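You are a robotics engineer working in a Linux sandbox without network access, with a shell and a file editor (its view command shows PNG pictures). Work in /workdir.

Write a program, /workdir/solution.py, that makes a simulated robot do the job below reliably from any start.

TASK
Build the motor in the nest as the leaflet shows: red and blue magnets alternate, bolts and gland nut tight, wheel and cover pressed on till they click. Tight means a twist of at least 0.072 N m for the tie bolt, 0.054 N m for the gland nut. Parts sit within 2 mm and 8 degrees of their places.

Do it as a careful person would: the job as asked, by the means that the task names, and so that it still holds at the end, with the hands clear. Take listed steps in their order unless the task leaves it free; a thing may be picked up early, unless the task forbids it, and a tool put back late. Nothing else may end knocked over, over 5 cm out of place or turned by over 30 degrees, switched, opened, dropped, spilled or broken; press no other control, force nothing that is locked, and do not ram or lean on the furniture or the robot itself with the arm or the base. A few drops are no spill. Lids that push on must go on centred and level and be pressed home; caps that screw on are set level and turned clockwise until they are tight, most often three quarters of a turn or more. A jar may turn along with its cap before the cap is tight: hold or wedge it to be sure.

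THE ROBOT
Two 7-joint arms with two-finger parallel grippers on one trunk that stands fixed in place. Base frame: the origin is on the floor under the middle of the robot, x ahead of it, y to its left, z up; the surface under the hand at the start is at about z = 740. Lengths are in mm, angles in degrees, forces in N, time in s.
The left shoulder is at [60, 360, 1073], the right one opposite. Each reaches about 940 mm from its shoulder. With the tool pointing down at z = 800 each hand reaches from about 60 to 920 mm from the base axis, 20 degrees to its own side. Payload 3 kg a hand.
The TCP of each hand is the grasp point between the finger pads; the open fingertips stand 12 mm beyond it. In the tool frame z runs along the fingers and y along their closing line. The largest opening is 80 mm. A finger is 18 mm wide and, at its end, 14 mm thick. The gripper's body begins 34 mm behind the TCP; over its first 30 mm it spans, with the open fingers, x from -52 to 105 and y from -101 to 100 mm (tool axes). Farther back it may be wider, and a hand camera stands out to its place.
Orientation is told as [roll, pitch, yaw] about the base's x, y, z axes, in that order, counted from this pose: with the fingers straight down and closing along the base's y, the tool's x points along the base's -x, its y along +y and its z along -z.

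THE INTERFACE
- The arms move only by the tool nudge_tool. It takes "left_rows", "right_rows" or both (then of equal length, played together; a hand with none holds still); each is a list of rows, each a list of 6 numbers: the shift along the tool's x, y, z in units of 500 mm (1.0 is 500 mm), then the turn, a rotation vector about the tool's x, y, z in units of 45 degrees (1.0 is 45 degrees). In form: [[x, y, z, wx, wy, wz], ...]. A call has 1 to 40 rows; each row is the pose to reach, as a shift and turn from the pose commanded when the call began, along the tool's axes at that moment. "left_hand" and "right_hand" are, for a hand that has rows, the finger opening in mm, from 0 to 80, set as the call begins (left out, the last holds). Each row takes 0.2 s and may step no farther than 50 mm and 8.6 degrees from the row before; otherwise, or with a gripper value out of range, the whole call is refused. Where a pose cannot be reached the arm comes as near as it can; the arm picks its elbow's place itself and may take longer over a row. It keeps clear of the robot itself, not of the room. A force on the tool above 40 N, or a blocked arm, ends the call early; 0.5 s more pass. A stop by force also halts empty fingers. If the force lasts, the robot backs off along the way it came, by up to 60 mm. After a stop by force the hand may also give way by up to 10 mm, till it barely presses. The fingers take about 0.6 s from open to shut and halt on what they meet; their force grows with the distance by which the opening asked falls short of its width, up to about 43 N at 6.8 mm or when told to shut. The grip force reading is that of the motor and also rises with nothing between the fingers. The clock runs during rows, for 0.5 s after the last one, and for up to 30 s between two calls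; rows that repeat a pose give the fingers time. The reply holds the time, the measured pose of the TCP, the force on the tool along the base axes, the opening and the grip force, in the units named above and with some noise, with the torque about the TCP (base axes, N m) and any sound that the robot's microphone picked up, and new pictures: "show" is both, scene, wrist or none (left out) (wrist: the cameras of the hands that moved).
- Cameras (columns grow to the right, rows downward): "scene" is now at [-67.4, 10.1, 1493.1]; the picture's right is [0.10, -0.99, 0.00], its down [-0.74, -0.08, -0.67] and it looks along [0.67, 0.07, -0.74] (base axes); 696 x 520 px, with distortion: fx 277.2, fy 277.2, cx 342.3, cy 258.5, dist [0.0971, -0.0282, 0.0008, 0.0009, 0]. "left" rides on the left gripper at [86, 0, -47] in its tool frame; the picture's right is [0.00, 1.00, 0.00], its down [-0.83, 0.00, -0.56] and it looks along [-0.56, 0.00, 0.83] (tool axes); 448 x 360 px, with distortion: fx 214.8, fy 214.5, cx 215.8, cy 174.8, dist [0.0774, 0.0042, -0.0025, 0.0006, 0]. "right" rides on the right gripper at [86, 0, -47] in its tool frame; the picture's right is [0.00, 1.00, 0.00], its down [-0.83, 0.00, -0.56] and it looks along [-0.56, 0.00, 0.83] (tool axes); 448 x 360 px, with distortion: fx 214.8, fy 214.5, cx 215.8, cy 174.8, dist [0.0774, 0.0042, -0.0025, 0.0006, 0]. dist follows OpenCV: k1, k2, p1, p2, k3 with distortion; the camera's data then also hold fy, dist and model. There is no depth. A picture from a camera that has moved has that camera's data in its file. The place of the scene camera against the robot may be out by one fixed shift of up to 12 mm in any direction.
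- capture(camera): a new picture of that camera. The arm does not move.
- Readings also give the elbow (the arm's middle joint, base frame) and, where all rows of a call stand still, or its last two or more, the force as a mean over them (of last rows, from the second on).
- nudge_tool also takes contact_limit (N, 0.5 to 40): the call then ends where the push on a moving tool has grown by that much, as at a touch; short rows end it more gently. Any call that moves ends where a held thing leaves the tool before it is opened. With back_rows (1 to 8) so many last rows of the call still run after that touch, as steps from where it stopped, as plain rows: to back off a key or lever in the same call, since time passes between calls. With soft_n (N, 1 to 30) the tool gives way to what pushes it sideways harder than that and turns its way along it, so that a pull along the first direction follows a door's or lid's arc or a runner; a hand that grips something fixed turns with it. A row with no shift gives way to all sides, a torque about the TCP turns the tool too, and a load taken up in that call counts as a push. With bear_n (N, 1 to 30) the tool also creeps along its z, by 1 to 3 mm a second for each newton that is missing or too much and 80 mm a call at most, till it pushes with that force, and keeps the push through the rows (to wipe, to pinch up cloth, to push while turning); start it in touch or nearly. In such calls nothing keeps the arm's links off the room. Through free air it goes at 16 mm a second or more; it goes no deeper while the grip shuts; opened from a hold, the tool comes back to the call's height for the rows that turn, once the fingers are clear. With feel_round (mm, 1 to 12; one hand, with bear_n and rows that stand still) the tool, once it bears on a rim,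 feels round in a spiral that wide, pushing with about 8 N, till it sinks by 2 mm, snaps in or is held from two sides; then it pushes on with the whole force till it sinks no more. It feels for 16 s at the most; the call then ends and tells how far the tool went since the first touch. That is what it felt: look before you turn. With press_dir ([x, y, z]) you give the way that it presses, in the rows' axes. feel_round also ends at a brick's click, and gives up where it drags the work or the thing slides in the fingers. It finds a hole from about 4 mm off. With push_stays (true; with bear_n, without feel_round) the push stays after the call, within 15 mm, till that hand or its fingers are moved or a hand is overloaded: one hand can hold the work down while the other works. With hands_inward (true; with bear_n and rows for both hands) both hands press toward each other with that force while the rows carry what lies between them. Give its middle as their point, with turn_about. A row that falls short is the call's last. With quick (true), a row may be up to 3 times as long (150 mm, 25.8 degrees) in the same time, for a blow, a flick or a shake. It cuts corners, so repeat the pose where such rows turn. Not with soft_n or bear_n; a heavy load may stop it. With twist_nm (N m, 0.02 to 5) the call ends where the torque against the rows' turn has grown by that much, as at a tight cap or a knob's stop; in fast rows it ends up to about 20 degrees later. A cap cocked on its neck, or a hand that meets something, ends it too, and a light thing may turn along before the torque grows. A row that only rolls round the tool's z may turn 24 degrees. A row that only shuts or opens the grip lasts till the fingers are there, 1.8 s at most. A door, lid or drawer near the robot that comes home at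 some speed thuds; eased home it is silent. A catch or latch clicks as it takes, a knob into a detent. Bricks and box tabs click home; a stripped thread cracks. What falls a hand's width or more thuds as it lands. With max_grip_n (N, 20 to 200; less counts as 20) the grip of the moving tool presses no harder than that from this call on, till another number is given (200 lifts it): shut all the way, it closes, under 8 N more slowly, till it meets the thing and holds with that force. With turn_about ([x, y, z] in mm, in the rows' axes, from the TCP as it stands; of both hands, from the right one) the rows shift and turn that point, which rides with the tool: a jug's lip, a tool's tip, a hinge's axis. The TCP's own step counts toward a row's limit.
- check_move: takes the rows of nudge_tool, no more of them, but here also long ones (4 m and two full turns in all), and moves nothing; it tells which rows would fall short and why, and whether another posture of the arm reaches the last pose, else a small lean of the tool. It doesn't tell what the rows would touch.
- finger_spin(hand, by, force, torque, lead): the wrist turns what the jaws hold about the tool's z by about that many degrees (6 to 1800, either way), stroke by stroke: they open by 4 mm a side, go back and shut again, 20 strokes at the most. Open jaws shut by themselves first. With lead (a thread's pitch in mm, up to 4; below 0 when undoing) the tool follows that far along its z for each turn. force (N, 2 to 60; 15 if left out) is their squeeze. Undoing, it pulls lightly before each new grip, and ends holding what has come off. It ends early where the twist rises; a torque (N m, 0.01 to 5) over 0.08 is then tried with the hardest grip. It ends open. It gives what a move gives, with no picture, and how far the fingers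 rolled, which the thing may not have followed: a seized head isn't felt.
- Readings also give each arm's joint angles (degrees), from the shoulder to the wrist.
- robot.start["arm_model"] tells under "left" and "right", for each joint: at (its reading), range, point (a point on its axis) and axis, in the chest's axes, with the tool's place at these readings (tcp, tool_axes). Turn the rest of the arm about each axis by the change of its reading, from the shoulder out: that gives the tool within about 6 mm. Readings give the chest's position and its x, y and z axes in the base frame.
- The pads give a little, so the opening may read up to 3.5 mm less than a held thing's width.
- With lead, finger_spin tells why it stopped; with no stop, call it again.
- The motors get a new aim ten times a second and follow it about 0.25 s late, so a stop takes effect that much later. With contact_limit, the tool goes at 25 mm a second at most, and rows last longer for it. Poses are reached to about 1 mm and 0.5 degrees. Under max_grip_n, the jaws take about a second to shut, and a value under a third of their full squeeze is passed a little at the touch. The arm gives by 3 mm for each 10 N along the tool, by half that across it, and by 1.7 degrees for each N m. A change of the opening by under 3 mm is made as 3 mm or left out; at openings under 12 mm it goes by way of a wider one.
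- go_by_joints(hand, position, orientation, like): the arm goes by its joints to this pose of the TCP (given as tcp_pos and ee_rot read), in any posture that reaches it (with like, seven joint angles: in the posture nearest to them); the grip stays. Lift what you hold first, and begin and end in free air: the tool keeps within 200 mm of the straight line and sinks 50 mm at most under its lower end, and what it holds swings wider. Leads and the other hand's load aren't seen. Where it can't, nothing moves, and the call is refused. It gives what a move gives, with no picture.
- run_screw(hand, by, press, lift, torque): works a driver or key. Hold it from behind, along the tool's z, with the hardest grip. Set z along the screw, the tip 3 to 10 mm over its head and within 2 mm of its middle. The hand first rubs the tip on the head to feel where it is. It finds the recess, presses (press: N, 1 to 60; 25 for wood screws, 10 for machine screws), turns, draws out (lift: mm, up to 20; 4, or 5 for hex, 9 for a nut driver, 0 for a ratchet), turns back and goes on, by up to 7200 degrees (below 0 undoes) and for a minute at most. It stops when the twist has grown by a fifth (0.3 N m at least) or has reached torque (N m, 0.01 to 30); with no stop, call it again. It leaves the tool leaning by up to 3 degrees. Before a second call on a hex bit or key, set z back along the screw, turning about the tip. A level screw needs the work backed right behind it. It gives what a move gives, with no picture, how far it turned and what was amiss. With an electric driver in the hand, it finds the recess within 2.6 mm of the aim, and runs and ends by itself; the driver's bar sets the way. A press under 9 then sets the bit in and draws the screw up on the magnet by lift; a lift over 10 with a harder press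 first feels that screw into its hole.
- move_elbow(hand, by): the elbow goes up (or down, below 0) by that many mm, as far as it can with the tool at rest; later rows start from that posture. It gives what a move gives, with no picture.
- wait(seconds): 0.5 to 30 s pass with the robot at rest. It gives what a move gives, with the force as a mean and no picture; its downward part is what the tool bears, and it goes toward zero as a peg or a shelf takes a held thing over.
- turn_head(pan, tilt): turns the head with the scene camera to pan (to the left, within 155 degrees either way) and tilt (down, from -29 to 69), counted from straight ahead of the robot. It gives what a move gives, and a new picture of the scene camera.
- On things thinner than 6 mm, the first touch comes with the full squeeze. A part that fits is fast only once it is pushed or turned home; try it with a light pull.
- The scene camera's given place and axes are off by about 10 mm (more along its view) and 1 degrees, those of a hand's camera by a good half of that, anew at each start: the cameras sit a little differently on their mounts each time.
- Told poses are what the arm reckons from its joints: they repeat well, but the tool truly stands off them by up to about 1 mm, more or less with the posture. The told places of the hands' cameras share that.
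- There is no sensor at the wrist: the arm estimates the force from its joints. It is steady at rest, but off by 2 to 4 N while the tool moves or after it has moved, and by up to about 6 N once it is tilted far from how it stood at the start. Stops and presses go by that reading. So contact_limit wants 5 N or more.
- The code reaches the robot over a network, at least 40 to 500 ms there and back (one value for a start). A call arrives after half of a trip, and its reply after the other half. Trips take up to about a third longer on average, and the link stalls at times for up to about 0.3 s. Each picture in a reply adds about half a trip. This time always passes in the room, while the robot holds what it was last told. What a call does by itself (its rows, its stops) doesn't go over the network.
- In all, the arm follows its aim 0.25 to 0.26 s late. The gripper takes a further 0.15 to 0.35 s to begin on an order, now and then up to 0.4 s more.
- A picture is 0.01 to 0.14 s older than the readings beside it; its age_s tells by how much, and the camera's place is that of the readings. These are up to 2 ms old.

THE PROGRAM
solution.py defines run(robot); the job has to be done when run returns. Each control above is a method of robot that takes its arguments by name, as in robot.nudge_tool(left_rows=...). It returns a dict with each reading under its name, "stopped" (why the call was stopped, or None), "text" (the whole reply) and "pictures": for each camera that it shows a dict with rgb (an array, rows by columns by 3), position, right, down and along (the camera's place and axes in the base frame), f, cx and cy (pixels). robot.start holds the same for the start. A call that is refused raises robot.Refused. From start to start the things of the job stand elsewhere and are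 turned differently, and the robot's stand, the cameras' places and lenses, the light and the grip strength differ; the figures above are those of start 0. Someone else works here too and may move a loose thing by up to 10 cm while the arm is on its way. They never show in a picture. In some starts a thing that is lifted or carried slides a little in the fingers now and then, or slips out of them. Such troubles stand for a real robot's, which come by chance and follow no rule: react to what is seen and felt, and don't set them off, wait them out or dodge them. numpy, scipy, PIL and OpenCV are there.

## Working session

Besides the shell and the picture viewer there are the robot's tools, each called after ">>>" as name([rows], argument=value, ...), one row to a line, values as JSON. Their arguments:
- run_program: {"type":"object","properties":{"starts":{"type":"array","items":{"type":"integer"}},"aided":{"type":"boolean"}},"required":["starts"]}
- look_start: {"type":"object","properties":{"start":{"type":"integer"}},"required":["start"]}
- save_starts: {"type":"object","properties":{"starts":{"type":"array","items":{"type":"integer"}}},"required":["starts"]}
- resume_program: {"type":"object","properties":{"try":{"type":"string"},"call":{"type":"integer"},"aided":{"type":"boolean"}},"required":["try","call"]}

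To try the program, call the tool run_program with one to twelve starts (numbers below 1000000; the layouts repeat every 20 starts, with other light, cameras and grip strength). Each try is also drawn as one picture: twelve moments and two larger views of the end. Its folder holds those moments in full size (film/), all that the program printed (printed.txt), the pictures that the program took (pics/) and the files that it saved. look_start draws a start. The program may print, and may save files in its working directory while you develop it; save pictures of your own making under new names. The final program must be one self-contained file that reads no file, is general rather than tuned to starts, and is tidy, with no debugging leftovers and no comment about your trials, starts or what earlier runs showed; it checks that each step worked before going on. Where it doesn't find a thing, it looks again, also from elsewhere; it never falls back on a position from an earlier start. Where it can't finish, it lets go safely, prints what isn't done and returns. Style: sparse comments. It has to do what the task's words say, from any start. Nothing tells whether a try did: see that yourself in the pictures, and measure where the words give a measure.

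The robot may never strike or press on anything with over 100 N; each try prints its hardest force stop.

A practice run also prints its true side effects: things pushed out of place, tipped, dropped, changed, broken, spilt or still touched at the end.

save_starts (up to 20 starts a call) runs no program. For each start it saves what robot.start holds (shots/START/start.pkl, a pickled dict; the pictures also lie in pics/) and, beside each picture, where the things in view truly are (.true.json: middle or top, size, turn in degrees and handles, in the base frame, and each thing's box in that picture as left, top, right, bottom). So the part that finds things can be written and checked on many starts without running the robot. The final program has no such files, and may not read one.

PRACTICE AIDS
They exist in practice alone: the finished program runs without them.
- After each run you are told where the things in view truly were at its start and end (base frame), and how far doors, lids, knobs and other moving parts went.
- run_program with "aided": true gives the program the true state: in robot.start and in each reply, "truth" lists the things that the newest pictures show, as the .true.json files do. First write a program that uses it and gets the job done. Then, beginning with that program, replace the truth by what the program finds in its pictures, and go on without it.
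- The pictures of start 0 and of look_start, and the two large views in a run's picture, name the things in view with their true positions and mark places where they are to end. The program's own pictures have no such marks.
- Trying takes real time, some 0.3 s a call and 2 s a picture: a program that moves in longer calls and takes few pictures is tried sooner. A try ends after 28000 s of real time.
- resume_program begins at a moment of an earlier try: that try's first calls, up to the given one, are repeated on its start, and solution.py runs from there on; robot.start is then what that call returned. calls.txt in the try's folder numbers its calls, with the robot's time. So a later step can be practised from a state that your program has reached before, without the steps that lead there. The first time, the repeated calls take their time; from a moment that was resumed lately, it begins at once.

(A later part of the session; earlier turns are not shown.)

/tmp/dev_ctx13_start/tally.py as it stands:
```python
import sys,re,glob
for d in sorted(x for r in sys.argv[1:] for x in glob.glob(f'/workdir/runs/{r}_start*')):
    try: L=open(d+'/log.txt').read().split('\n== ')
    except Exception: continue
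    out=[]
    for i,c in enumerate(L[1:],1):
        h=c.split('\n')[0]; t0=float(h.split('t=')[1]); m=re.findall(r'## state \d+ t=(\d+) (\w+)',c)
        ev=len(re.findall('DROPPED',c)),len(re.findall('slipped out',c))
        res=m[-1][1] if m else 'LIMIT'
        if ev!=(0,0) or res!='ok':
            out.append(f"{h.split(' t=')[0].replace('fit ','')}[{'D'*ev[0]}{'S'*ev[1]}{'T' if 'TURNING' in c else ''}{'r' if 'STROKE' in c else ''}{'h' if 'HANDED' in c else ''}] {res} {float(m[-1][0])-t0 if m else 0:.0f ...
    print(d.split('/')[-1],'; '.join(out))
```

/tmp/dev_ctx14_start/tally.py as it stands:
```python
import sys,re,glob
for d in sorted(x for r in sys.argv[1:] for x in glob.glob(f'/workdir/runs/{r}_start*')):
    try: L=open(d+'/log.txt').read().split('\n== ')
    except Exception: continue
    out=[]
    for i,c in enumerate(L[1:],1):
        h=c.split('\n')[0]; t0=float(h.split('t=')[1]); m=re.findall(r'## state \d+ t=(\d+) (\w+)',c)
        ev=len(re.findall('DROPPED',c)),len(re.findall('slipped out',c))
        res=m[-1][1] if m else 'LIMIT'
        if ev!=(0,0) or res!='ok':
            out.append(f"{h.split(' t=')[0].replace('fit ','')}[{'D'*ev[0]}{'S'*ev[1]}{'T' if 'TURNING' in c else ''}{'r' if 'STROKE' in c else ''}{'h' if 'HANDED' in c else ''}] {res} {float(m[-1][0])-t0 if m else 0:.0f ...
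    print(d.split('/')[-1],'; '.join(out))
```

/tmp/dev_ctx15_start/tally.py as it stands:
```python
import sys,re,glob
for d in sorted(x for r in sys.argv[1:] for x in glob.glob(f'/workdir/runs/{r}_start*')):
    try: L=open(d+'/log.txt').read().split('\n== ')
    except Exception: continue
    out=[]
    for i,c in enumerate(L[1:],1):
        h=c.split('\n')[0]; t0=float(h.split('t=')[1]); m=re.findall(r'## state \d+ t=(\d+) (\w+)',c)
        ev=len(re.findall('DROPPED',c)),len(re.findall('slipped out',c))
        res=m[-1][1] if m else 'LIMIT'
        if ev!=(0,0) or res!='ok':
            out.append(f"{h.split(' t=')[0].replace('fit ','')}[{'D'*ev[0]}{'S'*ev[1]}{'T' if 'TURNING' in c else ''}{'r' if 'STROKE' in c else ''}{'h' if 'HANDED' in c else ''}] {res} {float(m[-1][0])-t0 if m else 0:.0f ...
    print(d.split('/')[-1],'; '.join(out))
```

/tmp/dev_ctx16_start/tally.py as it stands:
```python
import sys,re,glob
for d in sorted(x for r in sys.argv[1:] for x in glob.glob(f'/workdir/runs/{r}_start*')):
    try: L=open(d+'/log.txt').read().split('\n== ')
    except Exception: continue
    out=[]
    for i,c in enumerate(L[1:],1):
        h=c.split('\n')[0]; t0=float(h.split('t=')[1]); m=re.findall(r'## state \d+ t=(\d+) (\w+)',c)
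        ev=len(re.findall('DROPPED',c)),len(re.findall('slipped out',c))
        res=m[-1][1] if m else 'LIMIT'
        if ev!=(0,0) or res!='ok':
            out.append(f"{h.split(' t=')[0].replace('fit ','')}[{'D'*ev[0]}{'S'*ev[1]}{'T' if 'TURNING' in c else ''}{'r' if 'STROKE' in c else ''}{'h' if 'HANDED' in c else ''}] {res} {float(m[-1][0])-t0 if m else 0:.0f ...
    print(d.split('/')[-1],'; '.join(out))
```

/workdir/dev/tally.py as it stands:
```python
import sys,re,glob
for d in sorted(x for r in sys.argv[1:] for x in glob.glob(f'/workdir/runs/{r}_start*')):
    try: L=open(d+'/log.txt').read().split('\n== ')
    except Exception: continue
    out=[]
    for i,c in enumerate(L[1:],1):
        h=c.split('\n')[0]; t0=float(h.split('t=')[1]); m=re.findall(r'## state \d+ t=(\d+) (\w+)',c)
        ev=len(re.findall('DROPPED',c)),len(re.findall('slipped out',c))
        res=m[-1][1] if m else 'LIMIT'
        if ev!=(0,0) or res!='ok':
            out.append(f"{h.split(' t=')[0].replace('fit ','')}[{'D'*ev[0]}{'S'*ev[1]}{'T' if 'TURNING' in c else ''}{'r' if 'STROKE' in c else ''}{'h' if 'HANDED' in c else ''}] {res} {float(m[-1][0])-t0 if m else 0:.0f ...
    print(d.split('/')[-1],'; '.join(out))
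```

>>> run_program(starts=[422,423,424,425,426,427,428,429,430,431,432,435], aided=true)

```text
start 422: the program ran to its end; ended at 2494 s after 685 calls; force stops 0; side effects: bm bearing on the floor; picture: runs/045_start422/film.png
truly, at the start (base frame, mm): front flange middle [860.0, -36.0, 747.0], turned 23.0 degrees; wound stator middle [614.0, 393.0, 766.0], turned 19.0 degrees; rear shield middle [443.0, 85.0, 752.0], turned -21.0 degrees; slotted rotor middle [755.0, 418.0, 797.0], turned 124.0 degrees; sealed bearing middle [800.0, 161.0, 761.0], turned -90.0 degrees; sealed bearing middle [800.0, 219.0, 761.0], turned -90.0 degrees; balance ring middle [800.0, 277.0, 761.0], turned -90.0 degrees; preload washer middle [799.0, 336.0, 758.0], turned -94.0 degrees; red magnet middle [670.0, -166.0, 759.0], turned -90.0 degrees; blue magnet middle [670.0, -238.0, 759.0], turned -90.0 degrees; red magnet middle [670.0, -202.0, 759.0], turned -90.0 degrees; blue magnet middle [670.0, -274.0, 759.0], turned -90.0 degrees; hall board middle [685.0, -360.0, 761.0], turned -90.0 degrees; tie bolt middle [825.0, -141.0, 779.0], turned -90.0 degrees; tie bolt middle [825.0, -177.0, 779.0], turned -90.0 degrees; tie bolt middle [825.0, -213.0, 779.0], turned -90.0 degrees
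truly, at the end (base frame, mm): front flange middle [720.0, -50.0, 784.0], turned 0.0 degrees; wound stator middle [717.0, -50.0, 814.0], turned -91.0 degrees; rear shield middle [719.0, -50.0, 849.0], turned 0.0 degrees; slotted rotor middle [720.0, -50.0, 809.0], turned 90.0 degrees; preload washer middle [719.0, -50.0, 838.0], turned -121.0 degrees; hall board middle [720.0, -49.0, 858.0], turned -91.0 degrees; tie bolt middle [744.0, -27.0, 819.0], turned 67.0 degrees; tie bolt middle [697.0, -26.0, 819.0], turned 98.0 degrees; tie bolt middle [696.0, -73.0, 819.0], turned 151.0 degrees; tie bolt middle [743.0, -74.0, 819.0], turned 126.0 degrees; encoder wheel middle [720.0, -50.0, 864.0], turned -20.0 degrees; encoder cover middle [719.0, -50.0, 866.0], turned -87.0 degrees; gland nut middle [719.0, -50.0, 885.0], turned -129.0 degrees
truly, parts that move: way bar (green end pushed in: it drives in; red: o slides from -5 (shut) to 5 (open) mm: 5 at the start, 5 to 5 on the way, 5 at the end
drops: rear bearing, shield, cover | flips: 
FAILED rear bearing t=1665
ERR TypeError("'NoneType' object is not subscriptable")
FAILED washer t=1730
end ['rear bearing', 'washer'] t=2494

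start 423: the program ran to its end; ended at 2681 s after 731 calls; force stops 0; side effects: none; picture: runs/045_start423/film.png
truly, at the start (base frame, mm): front flange middle [745.0, 54.0, 747.0], turned -174.0 degrees; wound stator middle [770.0, 483.0, 766.0], turned 69.0 degrees; rear shield middle [493.0, 400.0, 752.0], turned 144.0 degrees; slotted rotor middle [565.0, 24.0, 803.0], turned -96.0 degrees; sealed bearing middle [700.0, 211.0, 761.0], turned -90.0 degrees; sealed bearing middle [700.0, 269.0, 761.0], turned -90.0 degrees; balance ring middle [700.0, 327.0, 761.0], turned -90.0 degrees; preload washer middle [701.0, 384.0, 758.0], turned -90.0 degrees; red magnet middle [570.0, -116.0, 759.0], turned -90.0 degrees; blue magnet middle [570.0, -188.0, 759.0], turned -90.0 degrees; red magnet middle [570.0, -152.0, 759.0], turned -90.0 degrees; blue magnet middle [570.0, -224.0, 759.0], turned -90.0 degrees; hall board middle [585.0, -310.0, 761.0], turned -90.0 degrees; tie bolt middle [725.0, -91.0, 779.0], turned -90.0 degrees; tie bolt middle [725.0, -127.0, 779.0], turned -90.0 degrees; tie bolt middle [725.0, -163.0, 779.0], turned -90.0 degrees
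truly, at the end (base frame, mm): front flange middle [620.0, 0.0, 784.0], turned -180.0 degrees; wound stator middle [617.0, -1.0, 814.0], turned -89.0 degrees; rear shield middle [620.0, 0.0, 849.0], turned 92.0 degrees; slotted rotor middle [620.0, 0.0, 809.0], turned -89.0 degrees; preload washer middle [620.0, -1.0, 846.0], turned -175.0 degrees; hall board middle [620.0, 0.0, 858.0], turned -88.0 degrees; tie bolt middle [644.0, 23.0, 819.0], turned -90.0 degrees; tie bolt middle [597.0, 23.0, 819.0], turned 47.0 degrees; tie bolt middle [597.0, -24.0, 819.0], turned 144.0 degrees; tie bolt middle [644.0, -24.0, 819.0], turned 119.0 degrees; encoder cover middle [620.0, 0.0, 866.0], turned 107.0 degrees; gland nut middle [620.0, 0.0, 885.0], turned 145.0 degrees; electric cross screwdriver middle [718.0, -306.0, 899.0], turned -90.0 degrees; cross screwdriver middle [720.0, -394.0, 841.0], turned -90.0 degrees; way bar (green end pushed in: it drives in; red: o middle [714.0, -306.0, 848.0], slid to 5.0 (shut -5.0, open 5.0)
truly, parts that move: way bar (green end pushed in: it drives in; red: o slides from -5 (shut) to 5 (open) mm: 5 at the start, 5 to 5 on the way, 5 at the end; electric cross screwdriver shaft turns from 0 (shut) to 360 (open) degrees: 0 at the start, -6579.8 to 0 on the way, -6579.8 at the end
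drops: flange, rotor, magnet 2, stator, bolt 1, bolt 2 | flips: 
end [] t=2681

start 424: the program ran to its end; ended at 2978 s after 858 calls; force stops 0; side effects: none; picture: runs/045_start424/film.png
truly, at the start (base frame, mm): front flange middle [514.0, 90.0, 747.0], turned -45.0 degrees; wound stator middle [621.0, -22.0, 766.0], turned -8.0 degrees; rear shield middle [905.0, 293.0, 752.0], turned 80.0 degrees; slotted rotor middle [582.0, 313.0, 797.0], turned -66.0 degrees; sealed bearing middle [800.0, 161.0, 761.0], turned -90.0 degrees; sealed bearing middle [800.0, 219.0, 761.0], turned -90.0 degrees; balance ring middle [800.0, 277.0, 761.0], turned -90.0 degrees; preload washer middle [800.0, 335.0, 758.0], turned -90.0 degrees; red magnet middle [670.0, -166.0, 759.0], turned -90.0 degrees; blue magnet middle [670.0, -238.0, 759.0], turned -90.0 degrees; red magnet middle [670.0, -202.0, 759.0], turned -90.0 degrees; blue magnet middle [670.0, -274.0, 759.0], turned -90.0 degrees; hall board middle [685.0, -360.0, 761.0], turned -90.0 degrees; tie bolt middle [825.0, -141.0, 779.0], turned -90.0 degrees; tie bolt middle [825.0, -177.0, 779.0], turned -90.0 degrees; tie bolt middle [825.0, -213.0, 779.0], turned -90.0 degrees
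truly, at the end (base frame, mm): front flange middle [720.0, -50.0, 784.0], turned 0.0 degrees; wound stator middle [718.0, -50.0, 814.0], turned 89.0 degrees; rear shield middle [721.0, -50.0, 849.0], turned 180.0 degrees; tie bolt middle [744.0, -27.0, 819.0], turned -101.0 degrees; tie bolt middle [765.0, -212.0, 743.0], turned -16.0 degrees; tie bolt middle [697.0, -74.0, 819.0], turned 148.0 degrees; tie bolt middle [744.0, -74.0, 819.0], turned 27.0 degrees; encoder wheel middle [720.0, -50.0, 864.0], turned 29.0 degrees; encoder cover middle [721.0, -50.0, 866.0], turned -138.0 degrees; gland nut middle [721.0, -50.0, 885.0], turned -106.0 degrees
truly, parts that move: way bar (green end pushed in: it drives in; red: o slides from -5 (shut) to 5 (open) mm: 5 at the start, 5 to 5 on the way, 5 at the end; electric cross screwdriver shaft turns from 0 (shut) to 360 (open) degrees: -7930.9 at the start, -7930.9 to -7930.9 on the way, -7930.9 at the end
drops: flange, rotor, magnet 1, stator, washer, shield, bolt 1, bolt 2, cover | flips: 
FAILED bolt 2 t=2432
end ['bolt 2'] t=2978

start 425: the program ran to its end; ended at 2260 s after 659 calls; force stops 1, the hardest at 40 N; side effects: none; picture: runs/045_start425/film.png
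truly, at the start (base frame, mm): front flange middle [793.0, 25.0, 747.0], turned -1.0 degrees; wound stator middle [638.0, 310.0, 766.0], turned 174.0 degrees; rear shield middle [871.0, 302.0, 752.0], turned 138.0 degrees; slotted rotor middle [692.0, 395.0, 797.0], turned -175.0 degrees; sealed bearing middle [750.0, 211.0, 761.0], turned -90.0 degrees; sealed bearing middle [750.0, 269.0, 761.0], turned -90.0 degrees; balance ring middle [750.0, 327.0, 761.0], turned -90.0 degrees; preload washer middle [750.0, 385.0, 758.0], turned -90.0 degrees; red magnet middle [620.0, -116.0, 759.0], turned -90.0 degrees; blue magnet middle [620.0, -188.0, 759.0], turned -90.0 degrees; red magnet middle [620.0, -152.0, 759.0], turned -90.0 degrees; blue magnet middle [620.0, -224.0, 759.0], turned -90.0 degrees; hall board middle [635.0, -310.0, 761.0], turned -90.0 degrees; tie bolt middle [775.0, -91.0, 779.0], turned -90.0 degrees; tie bolt middle [775.0, -127.0, 779.0], turned -90.0 degrees; tie bolt middle [775.0, -163.0, 779.0], turned -90.0 degrees
truly, at the end (base frame, mm): front flange middle [670.0, 0.0, 784.0], turned 0.0 degrees; wound stator middle [669.0, 0.0, 814.0], turned -90.0 degrees; rear shield middle [670.0, 0.0, 849.0], turned -180.0 degrees; slotted rotor middle [670.0, 0.0, 809.0], turned 90.0 degrees; sealed bearing middle [670.0, 0.0, 841.0], turned -120.0 degrees; preload washer middle [714.0, 310.0, 741.0], turned -72.0 degrees; hall board middle [671.0, 0.0, 858.0], turned -90.0 degrees; tie bolt middle [694.0, 23.0, 819.0], turned -106.0 degrees; tie bolt middle [647.0, 23.0, 819.0], turned -125.0 degrees; tie bolt middle [647.0, -24.0, 819.0], turned 126.0 degrees; tie bolt middle [694.0, -24.0, 819.0], turned 130.0 degrees; encoder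 wheel middle [670.0, 0.0, 864.0], turned 149.0 degrees; encoder cover middle [670.0, 0.0, 866.0], turned 83.0 degrees; gland nut middle [670.0, 0.0, 885.0], turned 111.0 degrees
truly, parts that move: way bar (green end pushed in: it drives in; red: o slides from -5 (shut) to 5 (open) mm: 5 at the start, 5 to 5 on the way, 5 at the end; electric cross screwdriver shaft turns from 0 (shut) to 360 (open) degrees: 0 at the start, 0 to 0 on the way, 0 at the end
drops: rotor, balance ring, stator, washer, bolt 2 | flips: 
FAILED washer t=1149
end ['washer'] t=2260

start 426: the program ran to its end; ended at 1885 s after 548 calls; force stops 0; side effects: none; picture: runs/045_start426/film.png
truly, at the start (base frame, mm): front flange middle [732.0, 419.0, 747.0], turned -8.0 degrees; wound stator middle [521.0, 296.0, 766.0], turned 133.0 degrees; rear shield middle [365.0, 402.0, 752.0], turned -51.0 degrees; slotted rotor middle [814.0, 367.0, 797.0], turned -44.0 degrees; sealed bearing middle [650.0, 261.0, 761.0], turned -90.0 degrees; sealed bearing middle [650.0, 319.0, 761.0], turned -90.0 degrees; balance ring middle [650.0, 377.0, 761.0], turned -90.0 degrees; preload washer middle [650.0, 436.0, 758.0], turned -77.0 degrees; red magnet middle [520.0, -66.0, 759.0], turned -90.0 degrees; blue magnet middle [520.0, -138.0, 759.0], turned -90.0 degrees; red magnet middle [520.0, -102.0, 759.0], turned -90.0 degrees; blue magnet middle [520.0, -174.0, 759.0], turned -90.0 degrees; hall board middle [535.0, -260.0, 761.0], turned -90.0 degrees; tie bolt middle [675.0, -41.0, 779.0], turned -90.0 degrees; tie bolt middle [675.0, -77.0, 779.0], turned -90.0 degrees; tie bolt middle [675.0, -113.0, 779.0], turned -90.0 degrees
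truly, at the end (base frame, mm): front flange middle [570.0, 50.0, 784.0], turned 0.0 degrees; wound stator middle [567.0, 50.0, 814.0], turned -90.0 degrees; rear shield middle [570.0, 50.0, 849.0], turned -90.0 degrees; tie bolt middle [547.0, 73.0, 819.0], turned 95.0 degrees; tie bolt middle [546.0, 26.0, 819.0], turned 99.0 degrees; tie bolt middle [652.0, -104.0, 772.0], turned -59.0 degrees; encoder cover middle [570.0, 50.0, 866.0], turned 155.0 degrees; gland nut middle [570.0, 50.0, 885.0], turned 87.0 degrees; electric cross screwdriver middle [673.0, -257.0, 899.0], turned -90.0 degrees; cross screwdriver middle [670.0, -344.0, 841.0], turned -90.0 degrees; way bar (green end pushed in: it drives in; red: o middle [667.0, -257.0, 849.0], slid to 5.0 (shut -5.0, open 5.0); electric cross screwdriver shaft middle [670.0, -257.0, 795.0], turned to -4889.3 degrees (shut 0.0, open 360.0)
truly, parts that move: way bar (green end pushed in: it drives in; red: o slides from -5 (shut) to 5 (open) mm: 5 at the start, 5 to 5 on the way, 5 at the end; electric cross screwdriver shaft turns from 0 (shut) to 360 (open) degrees: 0 at the start, -4889.3 to 0 on the way, -4889.3 at the end
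drops: flange, front bearing, bolt 3, bolt 4 | flips: 
FAILED bolt 4 t=1444
end ['bolt 4'] t=1885

start 427: the program ran to its end; ended at 2704 s after 769 calls; force stops 0; side effects: none; picture: runs/045_start427/film.png
truly, at the start (base frame, mm): front flange middle [728.0, 173.0, 747.0], turned -111.0 degrees; wound stator middle [447.0, -13.0, 766.0], turned -12.0 degrees; rear shield middle [718.0, 383.0, 752.0], turned 88.0 degrees; slotted rotor middle [682.0, 14.0, 797.0], turned 161.0 degrees; sealed bearing middle [650.0, 211.0, 761.0], turned -90.0 degrees; sealed bearing middle [650.0, 269.0, 761.0], turned -90.0 degrees; balance ring middle [650.0, 327.0, 761.0], turned -90.0 degrees; preload washer middle [650.0, 385.0, 758.0], turned -90.0 degrees; red magnet middle [520.0, -116.0, 759.0], turned -90.0 degrees; blue magnet middle [520.0, -188.0, 759.0], turned -90.0 degrees; red magnet middle [520.0, -152.0, 759.0], turned -90.0 degrees; blue magnet middle [520.0, -224.0, 759.0], turned -90.0 degrees; hall board middle [535.0, -310.0, 761.0], turned -90.0 degrees; tie bolt middle [675.0, -91.0, 779.0], turned -90.0 degrees; tie bolt middle [675.0, -127.0, 779.0], turned -90.0 degrees; tie bolt middle [675.0, -163.0, 779.0], turned -90.0 degrees
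truly, at the end (base frame, mm): front flange middle [570.0, 0.0, 784.0], turned 180.0 degrees; wound stator middle [568.0, -1.0, 814.0], turned -91.0 degrees; rear shield middle [570.0, -1.0, 849.0], turned 90.0 degrees; tie bolt middle [594.0, 23.0, 819.0], turned 125.0 degrees; tie bolt middle [547.0, 23.0, 819.0], turned 44.0 degrees; tie bolt middle [546.0, -24.0, 819.0], turned 149.0 degrees; tie bolt middle [593.0, -24.0, 819.0], turned 131.0 degrees; encoder wheel middle [570.0, -1.0, 864.0], turned -91.0 degrees; encoder cover middle [570.0, -1.0, 866.0], turned -65.0 degrees; gland nut middle [570.0, -1.0, 885.0], turned 141.0 degrees; electric cross screwdriver middle [670.0, -307.0, 899.0], turned -91.0 degrees; cross screwdriver middle [670.0, -394.0, 841.0], turned -90.0 degrees; way bar (green end pushed in: it drives in; red: o middle [665.0, -307.0, 848.0], slid to 5.0 (shut -5.0, open 5.0); electric cross screwdriver shaft middle [670.0, -307.0, 795.0], turned to -6477.2 degrees (shut 0.0, open 360.0)
truly, parts that move: way bar (green end pushed in: it drives in; red: o slides from -5 (shut) to 5 (open) mm: 5 at the start, 5 to 5 on the way, 5 at the end; electric cross screwdriver shaft turns from 0 (shut) to 360 (open) degrees: 0 at the start, -6477.2 to 0 on the way, -6477.2 at the end
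drops: flange, magnet 4, stator, shield, bolt 1, cover | flips: 
end [] t=2704

start 428: the program ran to its end; ended at 1913 s after 588 calls; force stops 0; side effects: none; picture: runs/045_start428/film.png
truly, at the start (base frame, mm): front flange middle [571.0, 22.0, 747.0], turned 102.0 degrees; wound stator middle [483.0, 374.0, 766.0], turned 86.0 degrees; rear shield middle [633.0, 241.0, 752.0], turned -130.0 degrees; slotted rotor middle [847.0, 305.0, 797.0], turned -102.0 degrees; sealed bearing middle [750.0, 261.0, 761.0], turned -90.0 degrees; sealed bearing middle [750.0, 319.0, 761.0], turned -90.0 degrees; balance ring middle [750.0, 377.0, 761.0], turned -90.0 degrees; preload washer middle [750.0, 435.0, 758.0], turned -90.0 degrees; red magnet middle [620.0, -66.0, 759.0], turned -90.0 degrees; blue magnet middle [620.0, -138.0, 759.0], turned -90.0 degrees; red magnet middle [620.0, -102.0, 759.0], turned -90.0 degrees; blue magnet middle [620.0, -174.0, 759.0], turned -90.0 degrees; hall board middle [635.0, -260.0, 761.0], turned -90.0 degrees; tie bolt middle [775.0, -41.0, 779.0], turned -90.0 degrees; tie bolt middle [775.0, -77.0, 779.0], turned -90.0 degrees; tie bolt middle [775.0, -113.0, 779.0], turned -90.0 degrees
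truly, at the end (base frame, mm): front flange middle [670.0, 50.0, 784.0], turned 89.0 degrees; wound stator middle [668.0, 50.0, 814.0], turned -90.0 degrees; rear shield middle [670.0, 50.0, 849.0], turned -91.0 degrees; tie bolt middle [694.0, 73.0, 819.0], turned 78.0 degrees; tie bolt middle [647.0, 74.0, 819.0], turned 10.0 degrees; tie bolt middle [646.0, 27.0, 819.0], turned -141.0 degrees; tie bolt middle [693.0, 26.0, 819.0], turned 124.0 degrees; encoder cover middle [670.0, 50.0, 866.0], turned -40.0 degrees; gland nut middle [670.0, 50.0, 885.0], turned -92.0 degrees
truly, parts that move: way bar (green end pushed in: it drives in; red: o slides from -5 (shut) to 5 (open) mm: 5 at the start, 5 to 5 on the way, 5 at the end; electric cross screwdriver shaft turns from 0 (shut) to 360 (open) degrees: -0 at the start, -0 to -0 on the way, -0 at the end
drops: rotor, rear bearing, bolt 2, bolt 3 | flips: 
end [] t=1913

start 429: the program ran to its end; ended at 1637 s after 495 calls; force stops 0; side effects: none; picture: runs/045_start429/film.png
truly, at the start (base frame, mm): front flange middle [432.0, 396.0, 747.0], turned 0.0 degrees; wound stator middle [493.0, 283.0, 766.0], turned 150.0 degrees; rear shield middle [595.0, 463.0, 752.0], turned -99.0 degrees; slotted rotor middle [455.0, 85.0, 797.0], turned -26.0 degrees; sealed bearing middle [700.0, 311.0, 761.0], turned -90.0 degrees; sealed bearing middle [700.0, 368.0, 761.0], turned -88.0 degrees; balance ring middle [700.0, 427.0, 761.0], turned -90.0 degrees; preload washer middle [700.0, 485.0, 758.0], turned -90.0 degrees; red magnet middle [570.0, -16.0, 759.0], turned -90.0 degrees; blue magnet middle [570.0, -88.0, 759.0], turned -90.0 degrees; red magnet middle [570.0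, -52.0, 759.0], turned -90.0 degrees; blue magnet middle [570.0, -124.0, 759.0], turned -90.0 degrees; hall board middle [585.0, -210.0, 761.0], turned -90.0 degrees; tie bolt middle [725.0, 9.0, 779.0], turned -90.0 degrees; tie bolt middle [725.0, -27.0, 779.0], turned -90.0 degrees; tie bolt middle [725.0, -63.0, 779.0], turned -90.0 degrees
truly, at the end (base frame, mm): front flange middle [620.0, 100.0, 784.0], turned 0.0 degrees; wound stator middle [617.0, 100.0, 814.0], turned -90.0 degrees; rear shield middle [620.0, 100.0, 849.0], turned -91.0 degrees; tie bolt middle [643.0, 123.0, 819.0], turned -130.0 degrees; tie bolt middle [596.0, 123.0, 819.0], turned 107.0 degrees; tie bolt middle [596.0, 76.0, 819.0], turned 144.0 degrees; tie bolt middle [643.0, 76.0, 819.0], turned 138.0 degrees; encoder cover middle [620.0, 100.0, 866.0], turned -6.0 degrees; gland nut middle [620.0, 100.0, 885.0], turned -117.0 degrees; cross screwdriver middle [720.0, -294.0, 841.0], turned -90.0 degrees; electric cross screwdriver middle [722.0, -206.0, 899.0], turned -90.0 degrees
truly, parts that move: way bar (green end pushed in: it drives in; red: o slides from -5 (shut) to 5 (open) mm: 5 at the start, 5 to 5 on the way, 5 at the end; electric cross screwdriver shaft turns from 0 (shut) to 360 (open) degrees: -6560.1 at the start, -6560.1 to -6560.1 on the way, -6560.1 at the end
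drops: magnet 1, balance ring, shield | flips: 
end [] t=1637

start 430: the program ran to its end; ended at 1761 s after 504 calls; force stops 0; side effects: none; picture: runs/045_start430/film.png
truly, at the start (base frame, mm): front flange middle [641.0, 559.0, 747.0], turned 171.0 degrees; wound stator middle [880.0, 458.0, 766.0], turned 60.0 degrees; rear shield middle [852.0, 562.0, 752.0], turned -166.0 degrees; slotted rotor middle [830.0, 76.0, 797.0], turned -34.0 degrees; sealed bearing middle [750.0, 311.0, 761.0], turned -90.0 degrees; sealed bearing middle [750.0, 369.0, 761.0], turned -90.0 degrees; balance ring middle [750.0, 427.0, 761.0], turned -90.0 degrees; preload washer middle [750.0, 485.0, 758.0], turned -90.0 degrees; red magnet middle [620.0, -16.0, 759.0], turned -90.0 degrees; blue magnet middle [620.0, -88.0, 759.0], turned -90.0 degrees; red magnet middle [620.0, -52.0, 759.0], turned -90.0 degrees; blue magnet middle [620.0, -124.0, 759.0], turned -90.0 degrees; hall board middle [635.0, -210.0, 761.0], turned -90.0 degrees; tie bolt middle [775.0, 9.0, 779.0], turned -90.0 degrees; tie bolt middle [775.0, -27.0, 779.0], turned -90.0 degrees; tie bolt middle [775.0, -63.0, 779.0], turned -90.0 degrees
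truly, at the end (base frame, mm): front flange middle [670.0, 100.0, 784.0], turned -180.0 degrees; wound stator middle [667.0, 100.0, 814.0], turned -90.0 degrees; rear shield middle [669.0, 99.0, 849.0], turned 180.0 degrees; tie bolt middle [746.0, 125.0, 743.0], turned -166.0 degrees; tie bolt middle [646.0, 123.0, 819.0], turned -134.0 degrees; tie bolt middle [646.0, 76.0, 819.0], turned -32.0 degrees; tie bolt middle [693.0, 76.0, 819.0], turned -52.0 degrees; encoder cover middle [669.0, 99.0, 866.0], turned 10.0 degrees; gland nut middle [669.0, 99.0, 885.0], turned 156.0 degrees
truly, parts that move: way bar (green end pushed in: it drives in; red: o slides from -5 (shut) to 5 (open) mm: 5 at the start, 5 to 5 on the way, 5 at the end; electric cross screwdriver shaft turns from 0 (shut) to 360 (open) degrees: 0 at the start, 0 to 0 on the way, 0 at the end
drops: magnet 3, bolt 1 | flips: 
FAILED bolt 1 t=1178
end ['bolt 1'] t=1760

start 431: the program ran to its end; ended at 1310 s after 323 calls; force stops 0; side effects: none; picture: runs/045_start431/film.png
truly, at the start (base frame, mm): front flange middle [570.0, 337.0, 747.0], turned -144.0 degrees; wound stator middle [521.0, 110.0, 766.0], turned -104.0 degrees; rear shield middle [447.0, 473.0, 752.0], turned 45.0 degrees; slotted rotor middle [819.0, 343.0, 797.0], turned 142.0 degrees; sealed bearing middle [750.0, 361.0, 761.0], turned -90.0 degrees; sealed bearing middle [750.0, 419.0, 761.0], turned -90.0 degrees; balance ring middle [750.0, 477.0, 761.0], turned -90.0 degrees; preload washer middle [750.0, 535.0, 758.0], turned -90.0 degrees; red magnet middle [620.0, 34.0, 759.0], turned -90.0 degrees; blue magnet middle [620.0, -38.0, 759.0], turned -90.0 degrees; red magnet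 middle [620.0, -2.0, 759.0], turned -90.0 degrees; blue magnet middle [620.0, -74.0, 759.0], turned -90.0 degrees; hall board middle [635.0, -160.0, 761.0], turned -90.0 degrees; tie bolt middle [775.0, 59.0, 779.0], turned -90.0 degrees; tie bolt middle [775.0, 23.0, 779.0], turned -90.0 degrees; tie bolt middle [775.0, -13.0, 779.0], turned -90.0 degrees
truly, at the end (base frame, mm): front flange middle [670.0, 147.0, 797.0], turned -180.0 degrees; wound stator middle [521.0, 110.0, 766.0], turned -104.0 degrees; rear shield middle [447.0, 473.0, 752.0], turned 45.0 degrees; slotted rotor middle [669.0, 128.0, 821.0], turned -39.0 degrees; sealed bearing middle [670.0, 144.0, 803.0], turned -143.0 degrees; sealed bearing middle [750.0, 419.0, 761.0], turned -90.0 degrees; balance ring middle [750.0, 477.0, 761.0], turned -90.0 degrees; preload washer middle [750.0, 535.0, 758.0], turned -90.0 degrees; red magnet middle [620.0, 34.0, 759.0], turned -90.0 degrees; blue magnet middle [620.0, -38.0, 759.0], turned -90.0 degrees; red magnet middle [620.0, -2.0, 759.0], turned -90.0 degrees; blue magnet middle [620.0, -74.0, 759.0], turned -90.0 degrees; hall board middle [635.0, -160.0, 761.0], turned -90.0 degrees; tie bolt middle [775.0, 59.0, 779.0], turned -90.0 degrees; tie bolt middle [775.0, 23.0, 779.0], turned -90.0 degrees; tie bolt middle [775.0, -13.0, 779.0], turned -90.0 degrees
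drops: flange, rotor, magnet 3, stator, washer, bolt 4, hall board, wheel | flips: 
FAILED rotor t=1305
end ['rotor'] t=1310

start 432: the program ran to its end; ended at 1902 s after 523 calls; force stops 0; side effects: none; picture: runs/045_start432/film.png
truly, at the start (base frame, mm): front flange middle [606.0, 318.0, 747.0], turned -53.0 degrees; wound stator middle [489.0, 80.0, 766.0], turned 163.0 degrees; rear shield middle [494.0, 512.0, 752.0], turned 138.0 degrees; slotted rotor middle [522.0, 272.0, 797.0], turned 104.0 degrees; sealed bearing middle [700.0, 311.0, 761.0], turned -90.0 degrees; sealed bearing middle [700.0, 369.0, 761.0], turned -90.0 degrees; balance ring middle [700.0, 427.0, 761.0], turned -90.0 degrees; preload washer middle [700.0, 485.0, 758.0], turned -90.0 degrees; red magnet middle [570.0, -16.0, 759.0], turned -90.0 degrees; blue magnet middle [570.0, -88.0, 759.0], turned -90.0 degrees; red magnet middle [570.0, -52.0, 759.0], turned -90.0 degrees; blue magnet middle [570.0, -124.0, 759.0], turned -90.0 degrees; hall board middle [585.0, -210.0, 761.0], turned -90.0 degrees; tie bolt middle [725.0, 9.0, 779.0], turned -90.0 degrees; tie bolt middle [725.0, -27.0, 779.0], turned -90.0 degrees; tie bolt middle [725.0, -63.0, 779.0], turned -90.0 degrees
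truly, at the end (base frame, mm): front flange middle [620.0, 100.0, 784.0], turned 0.0 degrees; wound stator middle [618.0, 99.0, 814.0], turned -90.0 degrees; rear shield middle [620.0, 100.0, 849.0], turned 90.0 degrees; tie bolt middle [643.0, 123.0, 819.0], turned -126.0 degrees; tie bolt middle [596.0, 123.0, 819.0], turned 109.0 degrees; tie bolt middle [596.0, 76.0, 819.0], turned -150.0 degrees; tie bolt middle [643.0, 76.0, 819.0], turned 119.0 degrees; encoder cover middle [620.0, 100.0, 866.0], turned 118.0 degrees; gland nut middle [620.0, 100.0, 885.0], turned -169.0 degrees; cross screwdriver middle [720.0, -294.0, 841.0], turned -90.0 degrees; electric cross screwdriver middle [720.0, -207.0, 899.0], turned -91.0 degrees
truly, parts that move: way bar (green end pushed in: it drives in; red: o slides from -5 (shut) to 5 (open) mm: 5 at the start, 5 to 5 on the way, 5 at the end; electric cross screwdriver shaft turns from 0 (shut) to 360 (open) degrees: -0 at the start, -0 to -0 on the way, -0 at the end
drops: flange, bolt 3, bolt 4, wheel | flips: 
end [] t=1902

start 435: the program ran to its end; ended at 2051 s after 608 calls; force stops 1, the hardest at 40 N; side effects: none; picture: runs/045_start435/film.png
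truly, at the start (base frame, mm): front flange middle [640.0, -159.0, 747.0], turned 136.0 degrees; wound stator middle [775.0, 341.0, 766.0], turned 104.0 degrees; rear shield middle [627.0, 240.0, 752.0], turned -179.0 degrees; slotted rotor middle [623.0, 463.0, 797.0], turned -156.0 degrees; sealed bearing middle [700.0, 211.0, 761.0], turned -90.0 degrees; sealed bearing middle [700.0, 269.0, 761.0], turned -90.0 degrees; balance ring middle [700.0, 327.0, 761.0], turned -90.0 degrees; preload washer middle [700.0, 385.0, 758.0], turned -90.0 degrees; red magnet middle [570.0, -116.0, 759.0], turned -90.0 degrees; blue magnet middle [570.0, -188.0, 759.0], turned -90.0 degrees; red magnet middle [570.0, -152.0, 759.0], turned -90.0 degrees; blue magnet middle [570.0, -224.0, 759.0], turned -90.0 degrees; hall board middle [585.0, -310.0, 761.0], turned -90.0 degrees; tie bolt middle [725.0, -91.0, 779.0], turned -90.0 degrees; tie bolt middle [725.0, -127.0, 779.0], turned -90.0 degrees; tie bolt middle [725.0, -163.0, 779.0], turned -90.0 degrees
truly, at the end (base frame, mm): front flange middle [620.0, 0.0, 784.0], turned 179.0 degrees; wound stator middle [618.0, 0.0, 814.0], turned -91.0 degrees; rear shield middle [620.0, -1.0, 849.0], turned 179.0 degrees; slotted rotor middle [620.0, -1.0, 809.0], turned 179.0 degrees; preload washer middle [620.0, -1.0, 846.0], turned -64.0 degrees; hall board middle [620.0, -1.0, 858.0], turned -91.0 degrees; tie bolt middle [644.0, 23.0, 819.0], turned 73.0 degrees; tie bolt middle [597.0, 23.0, 819.0], turned 105.0 degrees; tie bolt middle [596.0, -24.0, 819.0], turned -77.0 degrees; tie bolt middle [643.0, -24.0, 819.0], turned -10.0 degrees; encoder wheel middle [620.0, -1.0, 864.0], turned 154.0 degrees; encoder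 cover middle [620.0, -1.0, 866.0], turned -64.0 degrees; gland nut middle [620.0, -1.0, 885.0], turned -156.0 degrees; electric cross screwdriver middle [718.0, -307.0, 899.0], turned -90.0 degrees; cross screwdriver middle [720.0, -394.0, 841.0], turned -90.0 degrees; way bar (green end pushed in: it drives in; red: o middle [714.0, -307.0, 848.0], slid to 5.0 (shut -5.0, open 5.0)
truly, parts that move: way bar (green end pushed in: it drives in; red: o slides from -5 (shut) to 5 (open) mm: 5 at the start, 5 to 5 on the way, 5 at the end; electric cross screwdriver shaft turns from 0 (shut) to 360 (open) degrees: 0 at the start, 0 to 0 on the way, 0 at the end
drops: front bearing, magnet 3, washer, bolt 3, bolt 4 | flips: 
end [] t=2051
```

```bash
cd /workdir/dev; python3 tally.py 045 2>/dev/null | cut -c1-330; cd ../runs; awk '/== fit stator/,/## state.*(ok|FAILED)/' 045_start424/log.txt | cut -c1-200 | head -50
```

```text
045_start422 rear bearing[D] LIMIT 0s; washer[] LIMIT 0s; shield[D] ok 92s; click_on cover[D] ok 93s
045_start423 flange[D] ok 104s; rotor[D] ok 100s; magnet 2[Drh] ok 333s; stator[Dh] ok 153s; washer[S] ok 104s; bolt 1[DSrh] ok 380s; bolt 2[Drh] ok 313s
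045_start424 flange[D] ok 104s; rotor[Dh] ok 131s; magnet 1[D] ok 77s; magnet 3[Srh] ok 248s; stator[Dh] ok 146s; washer[D] ok 102s; shield[Drh] ok 156s; bolt 1[DSrh] ok 563s; bolt 2[DSrh] FAILED 471s; click_on cover[D] ok 132s
045_start425 rotor[Dh] ok 140s; balance ring[D] ok 107s; stator[D] ok 93s; washer[DSS] FAILED 186s; bolt 2[Drh] ok 527s
045_start426 flange[D] ok 85s; front bearing[D] ok 75s; bolt 3[Drh] ok 354s; bolt 4[D] FAILED 268s
045_start427 flange[Drh] ok 215s; magnet 4[D] ok 96s; stator[D] ok 97s; shield[D] ok 90s; bolt 1[Drh] ok 327s; click_on cover[Drh] ok 845s
045_start428 rotor[Dh] ok 138s; rear bearing[D] ok 203s; bolt 2[Drh] ok 254s; bolt 3[Dh] ok 251s
045_start429 magnet 1[Dh] ok 155s; balance ring[D] ok 97s; shield[D] ok 131s
045_start430 magnet 3[D] ok 125s; stator[SS] ok 172s; bolt 1[Dr] FAILED 231s
045_start431 flange[Dh] ok 135s; rotor[Dh] LIMIT 0s
045_start432 flange[Dr] ok 168s; bolt 3[Drh] ok 264s; bolt 4[Dh] ok 165s; click_on wheel[D] ok 105s
045_start435 front bearing[D] ok 106s; magnet 3[Dh] ok 137s; washer[D] ok 135s; bolt 3[Drh] ok 313s; bolt 4[Drh] ok 212s
== fit stator t=952
   confirm v301 True 0.76 [-0.09 -0.07 -0.03  0.34  0.07 -0.2 ] (-99.1,30.5,0.1 y81.7 t0.2) TRUE[-99, 29, 26] z0..52 y-8 t0
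   confirm v302 True 0.77 [ 0.42  0.36 -0.09 -0.11 -0.02  0.13] (-98.6,30.8,0.0 y81.9 t0.1) TRUE[-99, 29, 26] z0..52 y-8 t0
   confirm v302 True 0.74 [ 0.08 -0.03  0.3  -0.06  0.02 -0.2 ] (-99.0,30.4,0.4 y81.5 t0.1) TRUE[-99, 29, 26] z0..52 y-8 t0
   gripped right (0.1,-0.1,51.0 y-45.0 t180.0) lean 0 cost 3 gap 59.4 j [ 35.  41.  -4. 102.   4.  37.  -8.]
DROPPED stator row 6 of 24 at (-99.5,31.4,117.8 y81.7 t0.3)
   confirm v311 True 0.93 [-0.26 -0.1  -0.02 -0.02 -0.   -0.  ] (-60.4,136.9,0.1 y0.1 t0.3) TRUE[-60, 137, 16] z0..32 y-139 t0
   recognise v313 9893 0.63 (-98.4,31.1,52.4 y171.9 t179.9) TRUE[-99, 30, 26] z0..52 y-8 t0
   FOUND stator (-98.4,31.1,52.1 y-98.1 t179.9) TRUE[-99, 30, 26] z0..52 y-8 t0
   confirm v316 True 0.76 [ 0.02  0.1  -0.06  0.28  0.04 -0.27] (-98.4,31.1,52.0 y-98.4 t179.7) TRUE[-99, 30, 26] z0..52 y-8 t0
   confirm v317 True 0.73 [ 0.77  0.43 -0.13 -0.21  0.01  0.22] (-98.6,31.6,51.9 y-98.2 t179.9) TRUE[-99, 30, 26] z0..52 y-8 t0
   confirm v317 True 0.69 [-0.15  0.19 -0.15 -0.14  0.06 -0.44] (-98.5,31.3,51.9 y-98.8 t179.8) TRUE[-99, 30, 26] z0..52 y-8 t0
   gripped right (-0.1,-0.1,1.6 y-135.0 t0.1) lean 0 cost 9 gap 59.4 j [ 36.  42.  -5. 101.   6.  37.  -8.]
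   held v323 0.73 [ 1.51  0.69  0.92  0.46 -0.46 -0.11] leans 90.0 90.0 (-319.2,49.1,118.8 y-89.4 t90.4) TRUE[-319, 76, 116] z84..148 y0 t90
   gripped left (-0.1,-0.1,50.8 y45.0 t179.8) lean 90 cost 35 gap 59.4 j [  48.   31.  -28.  147.  115.  101. -125.]
   HANDED (-319.3,49.1,118.6 y-89.9 t90.3)
   in hand v336 0.67 0 [-0.12  0.05  0.07 -0.2  -0.12  0.03] load (0.6,-0.3,135.6 y-0.2 t0.1) TRUE[-2, 0, 162] z136..188 y90 t180
   lowered to 0.3 (0.0,1.1,47.8 y0.3 t0.0) force [ 0.   0.  -2.8]
   sunk [0.  1.1 0.3]
   inspect v342 True 0.74 [ 0.02  0.5   0.56 -0.1  -0.09  0.43] | rival 0.74 (0.1,0.5,48.1 y0.4 t0.1) TRUE[-2, 1, 74] z48..100 y90 t180 | base None
## state 342 t=1098 ok
```

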